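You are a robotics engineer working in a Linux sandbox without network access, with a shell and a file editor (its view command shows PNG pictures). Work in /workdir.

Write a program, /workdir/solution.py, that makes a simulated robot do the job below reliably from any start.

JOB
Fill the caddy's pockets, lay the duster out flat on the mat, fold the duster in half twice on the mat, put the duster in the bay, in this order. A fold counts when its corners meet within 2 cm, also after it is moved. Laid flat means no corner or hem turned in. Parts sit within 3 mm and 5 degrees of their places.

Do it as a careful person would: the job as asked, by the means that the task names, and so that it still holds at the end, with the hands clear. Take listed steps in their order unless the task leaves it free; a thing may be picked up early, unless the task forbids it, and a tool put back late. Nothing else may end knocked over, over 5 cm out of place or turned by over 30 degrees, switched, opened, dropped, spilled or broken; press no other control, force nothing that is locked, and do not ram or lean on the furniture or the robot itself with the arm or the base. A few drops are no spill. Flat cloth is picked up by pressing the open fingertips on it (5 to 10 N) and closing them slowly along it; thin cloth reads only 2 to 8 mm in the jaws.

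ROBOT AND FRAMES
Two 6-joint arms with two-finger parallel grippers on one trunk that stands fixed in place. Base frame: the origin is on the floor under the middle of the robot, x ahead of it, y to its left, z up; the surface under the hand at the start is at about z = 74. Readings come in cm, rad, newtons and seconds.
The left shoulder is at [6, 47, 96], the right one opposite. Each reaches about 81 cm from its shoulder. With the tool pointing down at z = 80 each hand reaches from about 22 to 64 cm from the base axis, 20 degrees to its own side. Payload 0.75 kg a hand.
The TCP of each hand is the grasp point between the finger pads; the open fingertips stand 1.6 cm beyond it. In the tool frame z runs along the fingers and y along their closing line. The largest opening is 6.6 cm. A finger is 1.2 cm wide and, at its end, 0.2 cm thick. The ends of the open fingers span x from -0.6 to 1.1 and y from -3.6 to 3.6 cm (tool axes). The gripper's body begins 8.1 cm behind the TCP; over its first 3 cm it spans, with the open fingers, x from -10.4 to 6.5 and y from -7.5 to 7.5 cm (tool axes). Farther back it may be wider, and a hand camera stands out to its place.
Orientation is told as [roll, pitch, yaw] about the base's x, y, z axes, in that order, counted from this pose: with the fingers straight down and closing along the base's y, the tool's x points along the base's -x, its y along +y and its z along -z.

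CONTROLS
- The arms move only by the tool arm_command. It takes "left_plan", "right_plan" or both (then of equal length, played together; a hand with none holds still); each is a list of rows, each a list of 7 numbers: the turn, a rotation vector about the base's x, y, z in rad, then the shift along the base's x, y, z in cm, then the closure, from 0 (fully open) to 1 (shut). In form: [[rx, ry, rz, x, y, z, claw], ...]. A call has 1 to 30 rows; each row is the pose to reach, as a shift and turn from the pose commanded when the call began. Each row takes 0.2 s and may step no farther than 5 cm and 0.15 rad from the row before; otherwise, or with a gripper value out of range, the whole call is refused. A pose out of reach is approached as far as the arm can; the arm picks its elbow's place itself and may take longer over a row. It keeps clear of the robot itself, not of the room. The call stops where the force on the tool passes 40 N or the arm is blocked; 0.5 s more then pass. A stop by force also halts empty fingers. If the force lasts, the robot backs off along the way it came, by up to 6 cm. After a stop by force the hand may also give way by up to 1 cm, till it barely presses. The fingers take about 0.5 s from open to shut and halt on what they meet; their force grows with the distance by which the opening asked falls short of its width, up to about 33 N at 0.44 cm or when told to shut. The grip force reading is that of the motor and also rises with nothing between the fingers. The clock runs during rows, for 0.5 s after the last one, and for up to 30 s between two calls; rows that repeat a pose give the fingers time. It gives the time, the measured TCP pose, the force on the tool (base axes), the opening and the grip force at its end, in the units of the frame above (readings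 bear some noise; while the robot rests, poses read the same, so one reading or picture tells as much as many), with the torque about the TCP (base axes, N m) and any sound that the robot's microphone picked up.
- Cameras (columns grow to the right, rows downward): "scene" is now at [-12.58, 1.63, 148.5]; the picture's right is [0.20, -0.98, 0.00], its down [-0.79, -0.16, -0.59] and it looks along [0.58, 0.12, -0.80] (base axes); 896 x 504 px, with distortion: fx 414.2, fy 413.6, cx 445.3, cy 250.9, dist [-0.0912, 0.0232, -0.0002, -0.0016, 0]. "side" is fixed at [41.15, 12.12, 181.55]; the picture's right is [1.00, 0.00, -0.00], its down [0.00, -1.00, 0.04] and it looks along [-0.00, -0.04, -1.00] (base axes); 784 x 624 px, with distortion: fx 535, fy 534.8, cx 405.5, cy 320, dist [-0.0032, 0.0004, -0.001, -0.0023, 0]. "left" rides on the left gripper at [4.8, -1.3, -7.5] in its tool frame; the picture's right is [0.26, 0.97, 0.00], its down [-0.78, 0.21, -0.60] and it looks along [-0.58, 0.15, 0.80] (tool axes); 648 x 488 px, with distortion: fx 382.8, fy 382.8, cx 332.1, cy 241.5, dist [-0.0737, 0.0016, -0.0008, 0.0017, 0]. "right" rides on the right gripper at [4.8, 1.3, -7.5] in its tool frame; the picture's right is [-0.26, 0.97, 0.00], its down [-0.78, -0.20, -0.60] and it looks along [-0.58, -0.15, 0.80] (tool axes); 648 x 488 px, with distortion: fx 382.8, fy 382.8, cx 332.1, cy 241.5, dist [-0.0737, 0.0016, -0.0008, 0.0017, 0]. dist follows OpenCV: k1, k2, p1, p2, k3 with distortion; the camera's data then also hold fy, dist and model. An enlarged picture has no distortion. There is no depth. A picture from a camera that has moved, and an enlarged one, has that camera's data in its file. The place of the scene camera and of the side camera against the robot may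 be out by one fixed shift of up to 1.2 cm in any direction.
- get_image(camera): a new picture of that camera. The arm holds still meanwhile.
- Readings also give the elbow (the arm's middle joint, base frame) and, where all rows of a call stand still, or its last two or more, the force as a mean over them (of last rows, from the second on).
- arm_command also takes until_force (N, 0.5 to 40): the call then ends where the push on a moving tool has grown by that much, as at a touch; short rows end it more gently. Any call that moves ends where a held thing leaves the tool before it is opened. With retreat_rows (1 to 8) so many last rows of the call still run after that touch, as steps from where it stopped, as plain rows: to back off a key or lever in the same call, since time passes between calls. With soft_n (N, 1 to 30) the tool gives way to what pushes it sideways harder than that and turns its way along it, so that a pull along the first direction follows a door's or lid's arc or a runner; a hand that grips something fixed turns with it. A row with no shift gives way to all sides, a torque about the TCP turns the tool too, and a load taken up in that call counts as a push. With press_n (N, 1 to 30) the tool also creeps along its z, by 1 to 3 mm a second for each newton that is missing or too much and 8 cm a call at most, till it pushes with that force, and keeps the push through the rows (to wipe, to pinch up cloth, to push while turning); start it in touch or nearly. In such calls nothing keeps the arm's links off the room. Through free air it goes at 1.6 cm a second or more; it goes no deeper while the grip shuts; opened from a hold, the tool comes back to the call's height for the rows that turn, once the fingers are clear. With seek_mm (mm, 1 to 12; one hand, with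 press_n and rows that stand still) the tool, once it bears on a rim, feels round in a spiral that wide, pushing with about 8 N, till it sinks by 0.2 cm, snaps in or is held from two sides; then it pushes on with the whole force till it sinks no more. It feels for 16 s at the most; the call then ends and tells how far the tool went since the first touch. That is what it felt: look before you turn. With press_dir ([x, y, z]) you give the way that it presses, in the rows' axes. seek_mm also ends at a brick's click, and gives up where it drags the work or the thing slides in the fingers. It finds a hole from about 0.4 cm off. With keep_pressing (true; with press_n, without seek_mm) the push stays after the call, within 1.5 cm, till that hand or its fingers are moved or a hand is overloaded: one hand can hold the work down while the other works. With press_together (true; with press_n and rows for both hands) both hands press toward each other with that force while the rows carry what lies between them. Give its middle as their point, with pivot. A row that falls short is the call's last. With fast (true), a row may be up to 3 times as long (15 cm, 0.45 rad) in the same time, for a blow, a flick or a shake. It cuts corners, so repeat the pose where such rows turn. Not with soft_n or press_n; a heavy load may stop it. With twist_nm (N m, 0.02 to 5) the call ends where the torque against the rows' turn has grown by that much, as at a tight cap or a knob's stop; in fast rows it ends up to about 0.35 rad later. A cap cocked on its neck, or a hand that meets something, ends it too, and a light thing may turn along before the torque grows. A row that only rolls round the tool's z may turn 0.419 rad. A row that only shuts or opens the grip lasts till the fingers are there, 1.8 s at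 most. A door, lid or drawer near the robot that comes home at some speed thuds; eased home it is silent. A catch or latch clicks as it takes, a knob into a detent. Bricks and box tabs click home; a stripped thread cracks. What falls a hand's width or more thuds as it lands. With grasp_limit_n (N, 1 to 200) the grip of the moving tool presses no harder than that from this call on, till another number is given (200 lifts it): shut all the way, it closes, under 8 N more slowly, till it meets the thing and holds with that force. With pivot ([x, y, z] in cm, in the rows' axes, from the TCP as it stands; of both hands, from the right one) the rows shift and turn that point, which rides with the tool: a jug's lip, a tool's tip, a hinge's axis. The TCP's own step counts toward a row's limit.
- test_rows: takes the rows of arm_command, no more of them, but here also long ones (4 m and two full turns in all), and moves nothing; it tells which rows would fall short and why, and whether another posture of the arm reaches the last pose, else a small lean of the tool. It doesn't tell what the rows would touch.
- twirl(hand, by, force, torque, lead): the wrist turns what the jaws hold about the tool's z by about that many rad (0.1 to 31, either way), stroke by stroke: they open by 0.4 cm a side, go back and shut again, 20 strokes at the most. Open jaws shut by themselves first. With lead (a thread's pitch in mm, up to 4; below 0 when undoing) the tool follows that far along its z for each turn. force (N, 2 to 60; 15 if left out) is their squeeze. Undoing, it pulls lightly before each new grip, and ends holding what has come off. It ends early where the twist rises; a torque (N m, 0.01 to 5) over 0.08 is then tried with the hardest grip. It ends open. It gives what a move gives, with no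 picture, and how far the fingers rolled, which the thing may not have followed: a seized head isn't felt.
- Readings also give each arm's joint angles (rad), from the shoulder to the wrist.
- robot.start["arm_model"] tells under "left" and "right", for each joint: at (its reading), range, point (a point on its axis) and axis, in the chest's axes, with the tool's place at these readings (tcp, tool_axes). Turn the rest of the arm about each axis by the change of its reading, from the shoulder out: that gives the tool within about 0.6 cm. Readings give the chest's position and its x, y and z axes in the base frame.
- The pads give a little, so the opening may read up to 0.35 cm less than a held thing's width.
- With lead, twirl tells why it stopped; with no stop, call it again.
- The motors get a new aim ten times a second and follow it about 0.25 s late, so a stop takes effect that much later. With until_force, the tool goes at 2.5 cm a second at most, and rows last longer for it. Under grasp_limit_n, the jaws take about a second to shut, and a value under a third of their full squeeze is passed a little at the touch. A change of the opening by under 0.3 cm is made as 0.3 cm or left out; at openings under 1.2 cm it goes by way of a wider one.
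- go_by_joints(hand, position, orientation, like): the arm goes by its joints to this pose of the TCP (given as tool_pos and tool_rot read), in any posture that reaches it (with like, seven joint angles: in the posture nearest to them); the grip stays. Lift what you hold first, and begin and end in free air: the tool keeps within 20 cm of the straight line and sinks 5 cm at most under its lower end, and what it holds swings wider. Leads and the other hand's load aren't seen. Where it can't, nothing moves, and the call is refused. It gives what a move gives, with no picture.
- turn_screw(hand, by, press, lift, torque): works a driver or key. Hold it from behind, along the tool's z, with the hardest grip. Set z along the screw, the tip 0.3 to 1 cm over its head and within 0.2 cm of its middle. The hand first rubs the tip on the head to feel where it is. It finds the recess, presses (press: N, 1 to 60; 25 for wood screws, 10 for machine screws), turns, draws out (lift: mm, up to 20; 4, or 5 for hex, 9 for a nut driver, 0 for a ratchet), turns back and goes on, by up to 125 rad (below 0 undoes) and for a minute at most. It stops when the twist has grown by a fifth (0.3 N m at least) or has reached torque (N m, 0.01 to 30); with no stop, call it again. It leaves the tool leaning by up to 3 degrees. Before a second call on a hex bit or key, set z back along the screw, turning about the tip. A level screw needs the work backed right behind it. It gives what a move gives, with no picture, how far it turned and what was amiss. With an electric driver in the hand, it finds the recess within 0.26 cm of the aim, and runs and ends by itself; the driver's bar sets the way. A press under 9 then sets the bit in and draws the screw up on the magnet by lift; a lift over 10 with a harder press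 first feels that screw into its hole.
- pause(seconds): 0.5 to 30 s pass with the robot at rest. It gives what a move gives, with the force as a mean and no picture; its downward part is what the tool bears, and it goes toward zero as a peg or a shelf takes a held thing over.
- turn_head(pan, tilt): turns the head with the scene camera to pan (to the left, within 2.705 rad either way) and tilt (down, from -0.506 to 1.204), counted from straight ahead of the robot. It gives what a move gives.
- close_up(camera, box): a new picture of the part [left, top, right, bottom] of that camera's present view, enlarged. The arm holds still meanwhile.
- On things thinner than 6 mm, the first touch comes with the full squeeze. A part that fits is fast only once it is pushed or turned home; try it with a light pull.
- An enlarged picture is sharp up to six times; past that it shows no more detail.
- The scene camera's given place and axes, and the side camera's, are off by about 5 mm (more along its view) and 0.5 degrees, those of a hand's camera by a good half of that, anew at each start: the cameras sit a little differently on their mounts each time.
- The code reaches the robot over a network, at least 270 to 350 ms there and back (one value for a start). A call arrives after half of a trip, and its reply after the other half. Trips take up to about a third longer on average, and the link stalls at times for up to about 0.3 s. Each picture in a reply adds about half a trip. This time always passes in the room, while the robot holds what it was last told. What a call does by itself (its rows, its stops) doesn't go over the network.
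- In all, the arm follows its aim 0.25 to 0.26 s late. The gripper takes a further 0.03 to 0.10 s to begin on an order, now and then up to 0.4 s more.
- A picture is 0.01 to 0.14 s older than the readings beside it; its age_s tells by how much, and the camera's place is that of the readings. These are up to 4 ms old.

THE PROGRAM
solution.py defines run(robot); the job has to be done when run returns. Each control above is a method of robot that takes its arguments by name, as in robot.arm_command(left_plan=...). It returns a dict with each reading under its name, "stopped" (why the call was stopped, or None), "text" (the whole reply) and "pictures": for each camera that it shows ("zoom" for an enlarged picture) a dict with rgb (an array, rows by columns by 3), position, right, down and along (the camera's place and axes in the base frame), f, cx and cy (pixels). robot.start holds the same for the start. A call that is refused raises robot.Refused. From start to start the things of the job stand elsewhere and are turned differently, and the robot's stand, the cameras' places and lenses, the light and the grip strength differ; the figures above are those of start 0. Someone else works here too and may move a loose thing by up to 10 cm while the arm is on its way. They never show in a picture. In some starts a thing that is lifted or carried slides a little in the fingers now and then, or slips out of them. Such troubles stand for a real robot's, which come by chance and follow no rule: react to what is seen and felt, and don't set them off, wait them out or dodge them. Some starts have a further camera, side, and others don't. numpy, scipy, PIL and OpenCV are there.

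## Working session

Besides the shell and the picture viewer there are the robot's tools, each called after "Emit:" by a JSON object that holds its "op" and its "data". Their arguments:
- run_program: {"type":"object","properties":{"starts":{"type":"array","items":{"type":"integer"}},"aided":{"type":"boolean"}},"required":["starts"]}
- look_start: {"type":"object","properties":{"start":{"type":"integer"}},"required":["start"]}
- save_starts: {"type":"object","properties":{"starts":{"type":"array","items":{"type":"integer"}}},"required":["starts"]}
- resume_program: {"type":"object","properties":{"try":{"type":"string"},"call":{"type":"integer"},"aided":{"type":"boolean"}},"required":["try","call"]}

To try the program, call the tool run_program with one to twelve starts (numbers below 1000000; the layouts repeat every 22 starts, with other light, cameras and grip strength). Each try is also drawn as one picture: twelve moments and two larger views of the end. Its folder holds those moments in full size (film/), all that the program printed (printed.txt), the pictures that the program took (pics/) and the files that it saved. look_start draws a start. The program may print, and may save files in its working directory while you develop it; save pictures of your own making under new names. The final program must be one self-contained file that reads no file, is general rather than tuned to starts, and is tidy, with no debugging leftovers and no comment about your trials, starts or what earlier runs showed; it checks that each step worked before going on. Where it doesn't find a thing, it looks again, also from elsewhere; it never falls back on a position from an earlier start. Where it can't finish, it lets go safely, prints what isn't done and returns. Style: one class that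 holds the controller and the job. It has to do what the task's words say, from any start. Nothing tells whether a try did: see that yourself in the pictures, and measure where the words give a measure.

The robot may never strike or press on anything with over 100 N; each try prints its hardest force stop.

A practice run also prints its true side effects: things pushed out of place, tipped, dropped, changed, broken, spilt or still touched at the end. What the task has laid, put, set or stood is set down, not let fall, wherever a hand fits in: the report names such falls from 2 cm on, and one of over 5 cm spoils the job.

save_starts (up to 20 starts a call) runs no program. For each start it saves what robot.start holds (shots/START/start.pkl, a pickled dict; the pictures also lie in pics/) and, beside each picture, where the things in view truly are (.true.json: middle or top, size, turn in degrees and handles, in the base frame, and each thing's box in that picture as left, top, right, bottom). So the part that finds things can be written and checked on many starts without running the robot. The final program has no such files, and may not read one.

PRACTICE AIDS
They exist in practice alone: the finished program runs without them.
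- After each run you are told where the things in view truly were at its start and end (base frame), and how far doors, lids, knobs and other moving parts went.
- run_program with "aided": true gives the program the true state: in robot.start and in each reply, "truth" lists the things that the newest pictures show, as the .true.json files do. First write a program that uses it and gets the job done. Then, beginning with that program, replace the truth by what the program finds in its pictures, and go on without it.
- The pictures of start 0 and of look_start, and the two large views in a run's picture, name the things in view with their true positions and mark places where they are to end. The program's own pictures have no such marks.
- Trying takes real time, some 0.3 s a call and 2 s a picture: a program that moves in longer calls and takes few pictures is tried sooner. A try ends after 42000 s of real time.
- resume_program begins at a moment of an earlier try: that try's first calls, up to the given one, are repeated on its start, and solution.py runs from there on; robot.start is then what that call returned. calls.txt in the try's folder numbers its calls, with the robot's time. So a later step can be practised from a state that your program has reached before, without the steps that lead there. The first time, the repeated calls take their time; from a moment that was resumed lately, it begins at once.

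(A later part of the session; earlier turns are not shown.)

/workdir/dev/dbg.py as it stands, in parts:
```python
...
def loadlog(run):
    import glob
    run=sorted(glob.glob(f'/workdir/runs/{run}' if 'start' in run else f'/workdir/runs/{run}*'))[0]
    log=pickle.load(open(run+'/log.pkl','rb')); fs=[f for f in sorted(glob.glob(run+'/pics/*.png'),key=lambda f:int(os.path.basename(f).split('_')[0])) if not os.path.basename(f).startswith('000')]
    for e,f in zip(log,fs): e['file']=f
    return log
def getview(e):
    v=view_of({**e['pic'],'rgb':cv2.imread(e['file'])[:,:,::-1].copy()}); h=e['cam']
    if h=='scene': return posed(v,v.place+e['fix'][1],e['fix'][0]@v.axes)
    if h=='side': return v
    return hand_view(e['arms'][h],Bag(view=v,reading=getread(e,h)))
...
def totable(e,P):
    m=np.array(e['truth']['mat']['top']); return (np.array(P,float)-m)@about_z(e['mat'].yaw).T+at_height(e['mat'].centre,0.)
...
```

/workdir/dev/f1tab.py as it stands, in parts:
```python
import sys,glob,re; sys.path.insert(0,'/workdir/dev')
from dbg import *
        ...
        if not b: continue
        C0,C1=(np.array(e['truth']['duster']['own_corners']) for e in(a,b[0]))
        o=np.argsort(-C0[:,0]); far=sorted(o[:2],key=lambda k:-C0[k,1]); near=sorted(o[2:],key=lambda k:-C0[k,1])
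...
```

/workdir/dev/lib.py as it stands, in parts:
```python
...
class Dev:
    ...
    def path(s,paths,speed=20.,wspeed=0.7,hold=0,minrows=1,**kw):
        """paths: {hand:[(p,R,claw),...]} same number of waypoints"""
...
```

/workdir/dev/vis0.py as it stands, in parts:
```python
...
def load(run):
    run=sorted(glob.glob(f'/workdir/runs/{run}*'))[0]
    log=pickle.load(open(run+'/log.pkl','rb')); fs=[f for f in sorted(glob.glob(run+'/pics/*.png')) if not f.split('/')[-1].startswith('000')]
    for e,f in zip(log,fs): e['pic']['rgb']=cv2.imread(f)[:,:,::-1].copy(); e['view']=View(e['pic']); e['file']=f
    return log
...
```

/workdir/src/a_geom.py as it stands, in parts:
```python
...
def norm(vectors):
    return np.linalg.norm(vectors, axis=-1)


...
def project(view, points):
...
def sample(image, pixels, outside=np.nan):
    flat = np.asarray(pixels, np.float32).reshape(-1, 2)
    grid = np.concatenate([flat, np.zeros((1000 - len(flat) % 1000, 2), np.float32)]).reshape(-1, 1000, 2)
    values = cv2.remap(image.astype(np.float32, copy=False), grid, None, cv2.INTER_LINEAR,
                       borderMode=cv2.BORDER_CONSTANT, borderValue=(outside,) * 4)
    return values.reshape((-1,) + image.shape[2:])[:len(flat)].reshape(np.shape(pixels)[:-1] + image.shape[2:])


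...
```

View /workdir/v/s.png

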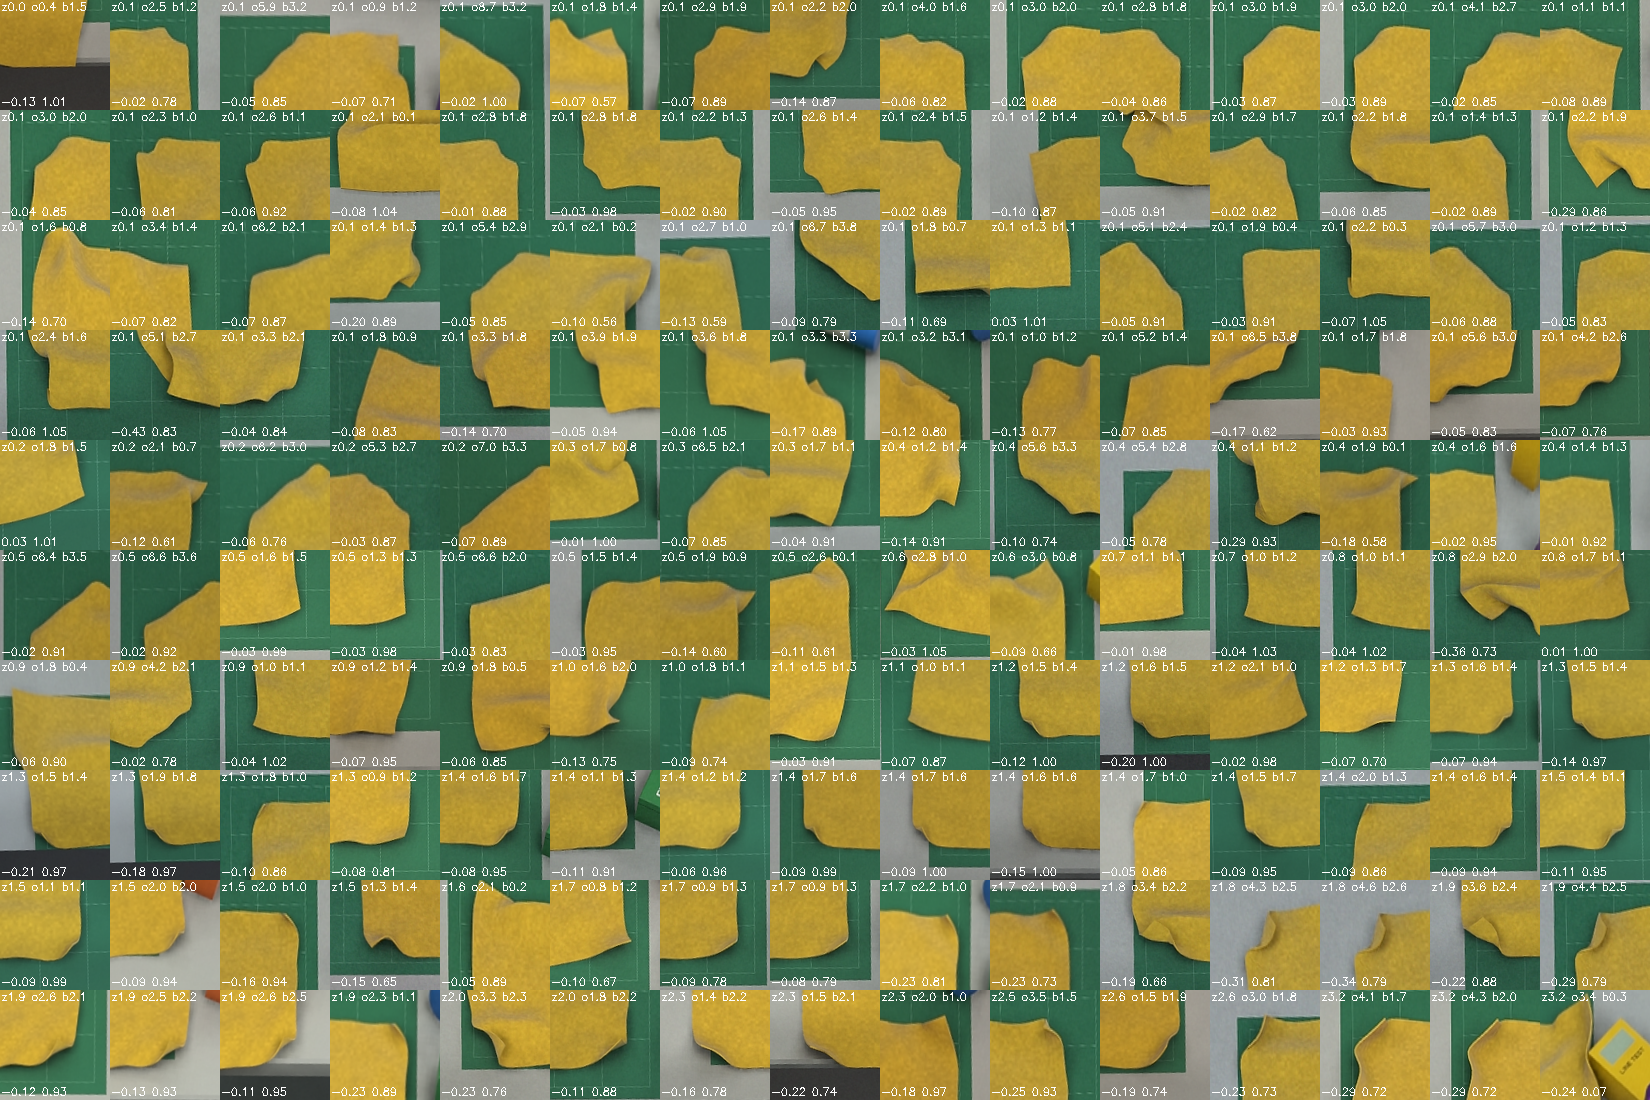

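```bash
cd /workdir; python3 - <<'E'
import pickle,numpy as np
R=np.array([r[3:] for r in pickle.load(open('/tmp/ears.pkl','rb'))]); b,off,z,lo,hi,y=R.T
m=(b>1.15)&(b<3.6)
for name,s in(('under',m&(z<.7)&(off>2.2)),('flatish',m&(z<.7)&(off<=2.2)),('stand',m&(z>1.1))):
    print(name,s.sum(),np.percentile(lo[s],[5,25,50,75,95]).round(2),np.percentile(hi[s]-lo[s],[5,25,50,75,95]).round(2),[round((lo[s]<t).mean(),2) for t in(-.07,-.085,-.1,-.13)])
E
```

```text
under 98 [-0.3  -0.08 -0.05 -0.03 -0.01] [0.07 0.08 0.1  0.12 0.35] [np.float64(0.34), np.float64(0.21), np.float64(0.17), np.float64(0.14)]
flatish 61 [-0.21 -0.12 -0.08 -0.04  0.  ] [0.06 0.08 0.11 0.17 0.28] [np.float64(0.61), np.float64(0.46), np.float64(0.34), np.float64(0.23)]
stand 39 [-0.3  -0.21 -0.13 -0.09 -0.07] [0.12 0.14 0.16 0.23 0.33] [np.float64(0.95), np.float64(0.85), np.float64(0.64), np.float64(0.51)]
```

```bash
cd /workdir; cat > /tmp/pk.py <<'E'
import sys,glob; sys.path.insert(0,'/workdir/dev')
from x3 import *
ims=[]
for run in sorted(glob.glob('/workdir/runs/048*')):
    log=loadlog(os.path.basename(run))
    for i,e in enumerate(log):
        if e['tag']!='corner' or e['cam']=='scene' or 'file' not in e: continue
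        C=totable(e,e['truth']['duster']['own_corners'])
        if norm(C[:,None]-C[None]).max()>5: continue
        for f in (log[i-1],e):
            v=getview(f); o=C.mean(0)[:2]-6.5; g=(np.arange(280)-140)/13
            im=np.nan_to_num(sample(v.rgb,project(v,np.stack(np.broadcast_arrays(o[0]-g[:,None],o[1]-g[None,:],74.3),-1)))).astype(np.uint8)[:,:,::-1].copy()
            for c in C: cv2.circle(im,(int(140-(c[1]-o[1])*13),int(140-(c[0]-o[0])*13)),1,(0,0,255),-1)
            cv2.putText(im,f"{run[-2:]} {f['cam']} {norm(C[:,None]-C[None]).max():.1f}",(2,275),0,.45,(255,255,255),1); ims.append(im)
ims+=[np.zeros_like(ims[0])]*(-len(ims)%6)
cv2.imwrite('/workdir/v/s.png',np.vstack([np.hstack(ims[i:i+6]) for i in range(0,len(ims),6)]))
E
python3 /tmp/pk.py
```

```text
(no output)
```

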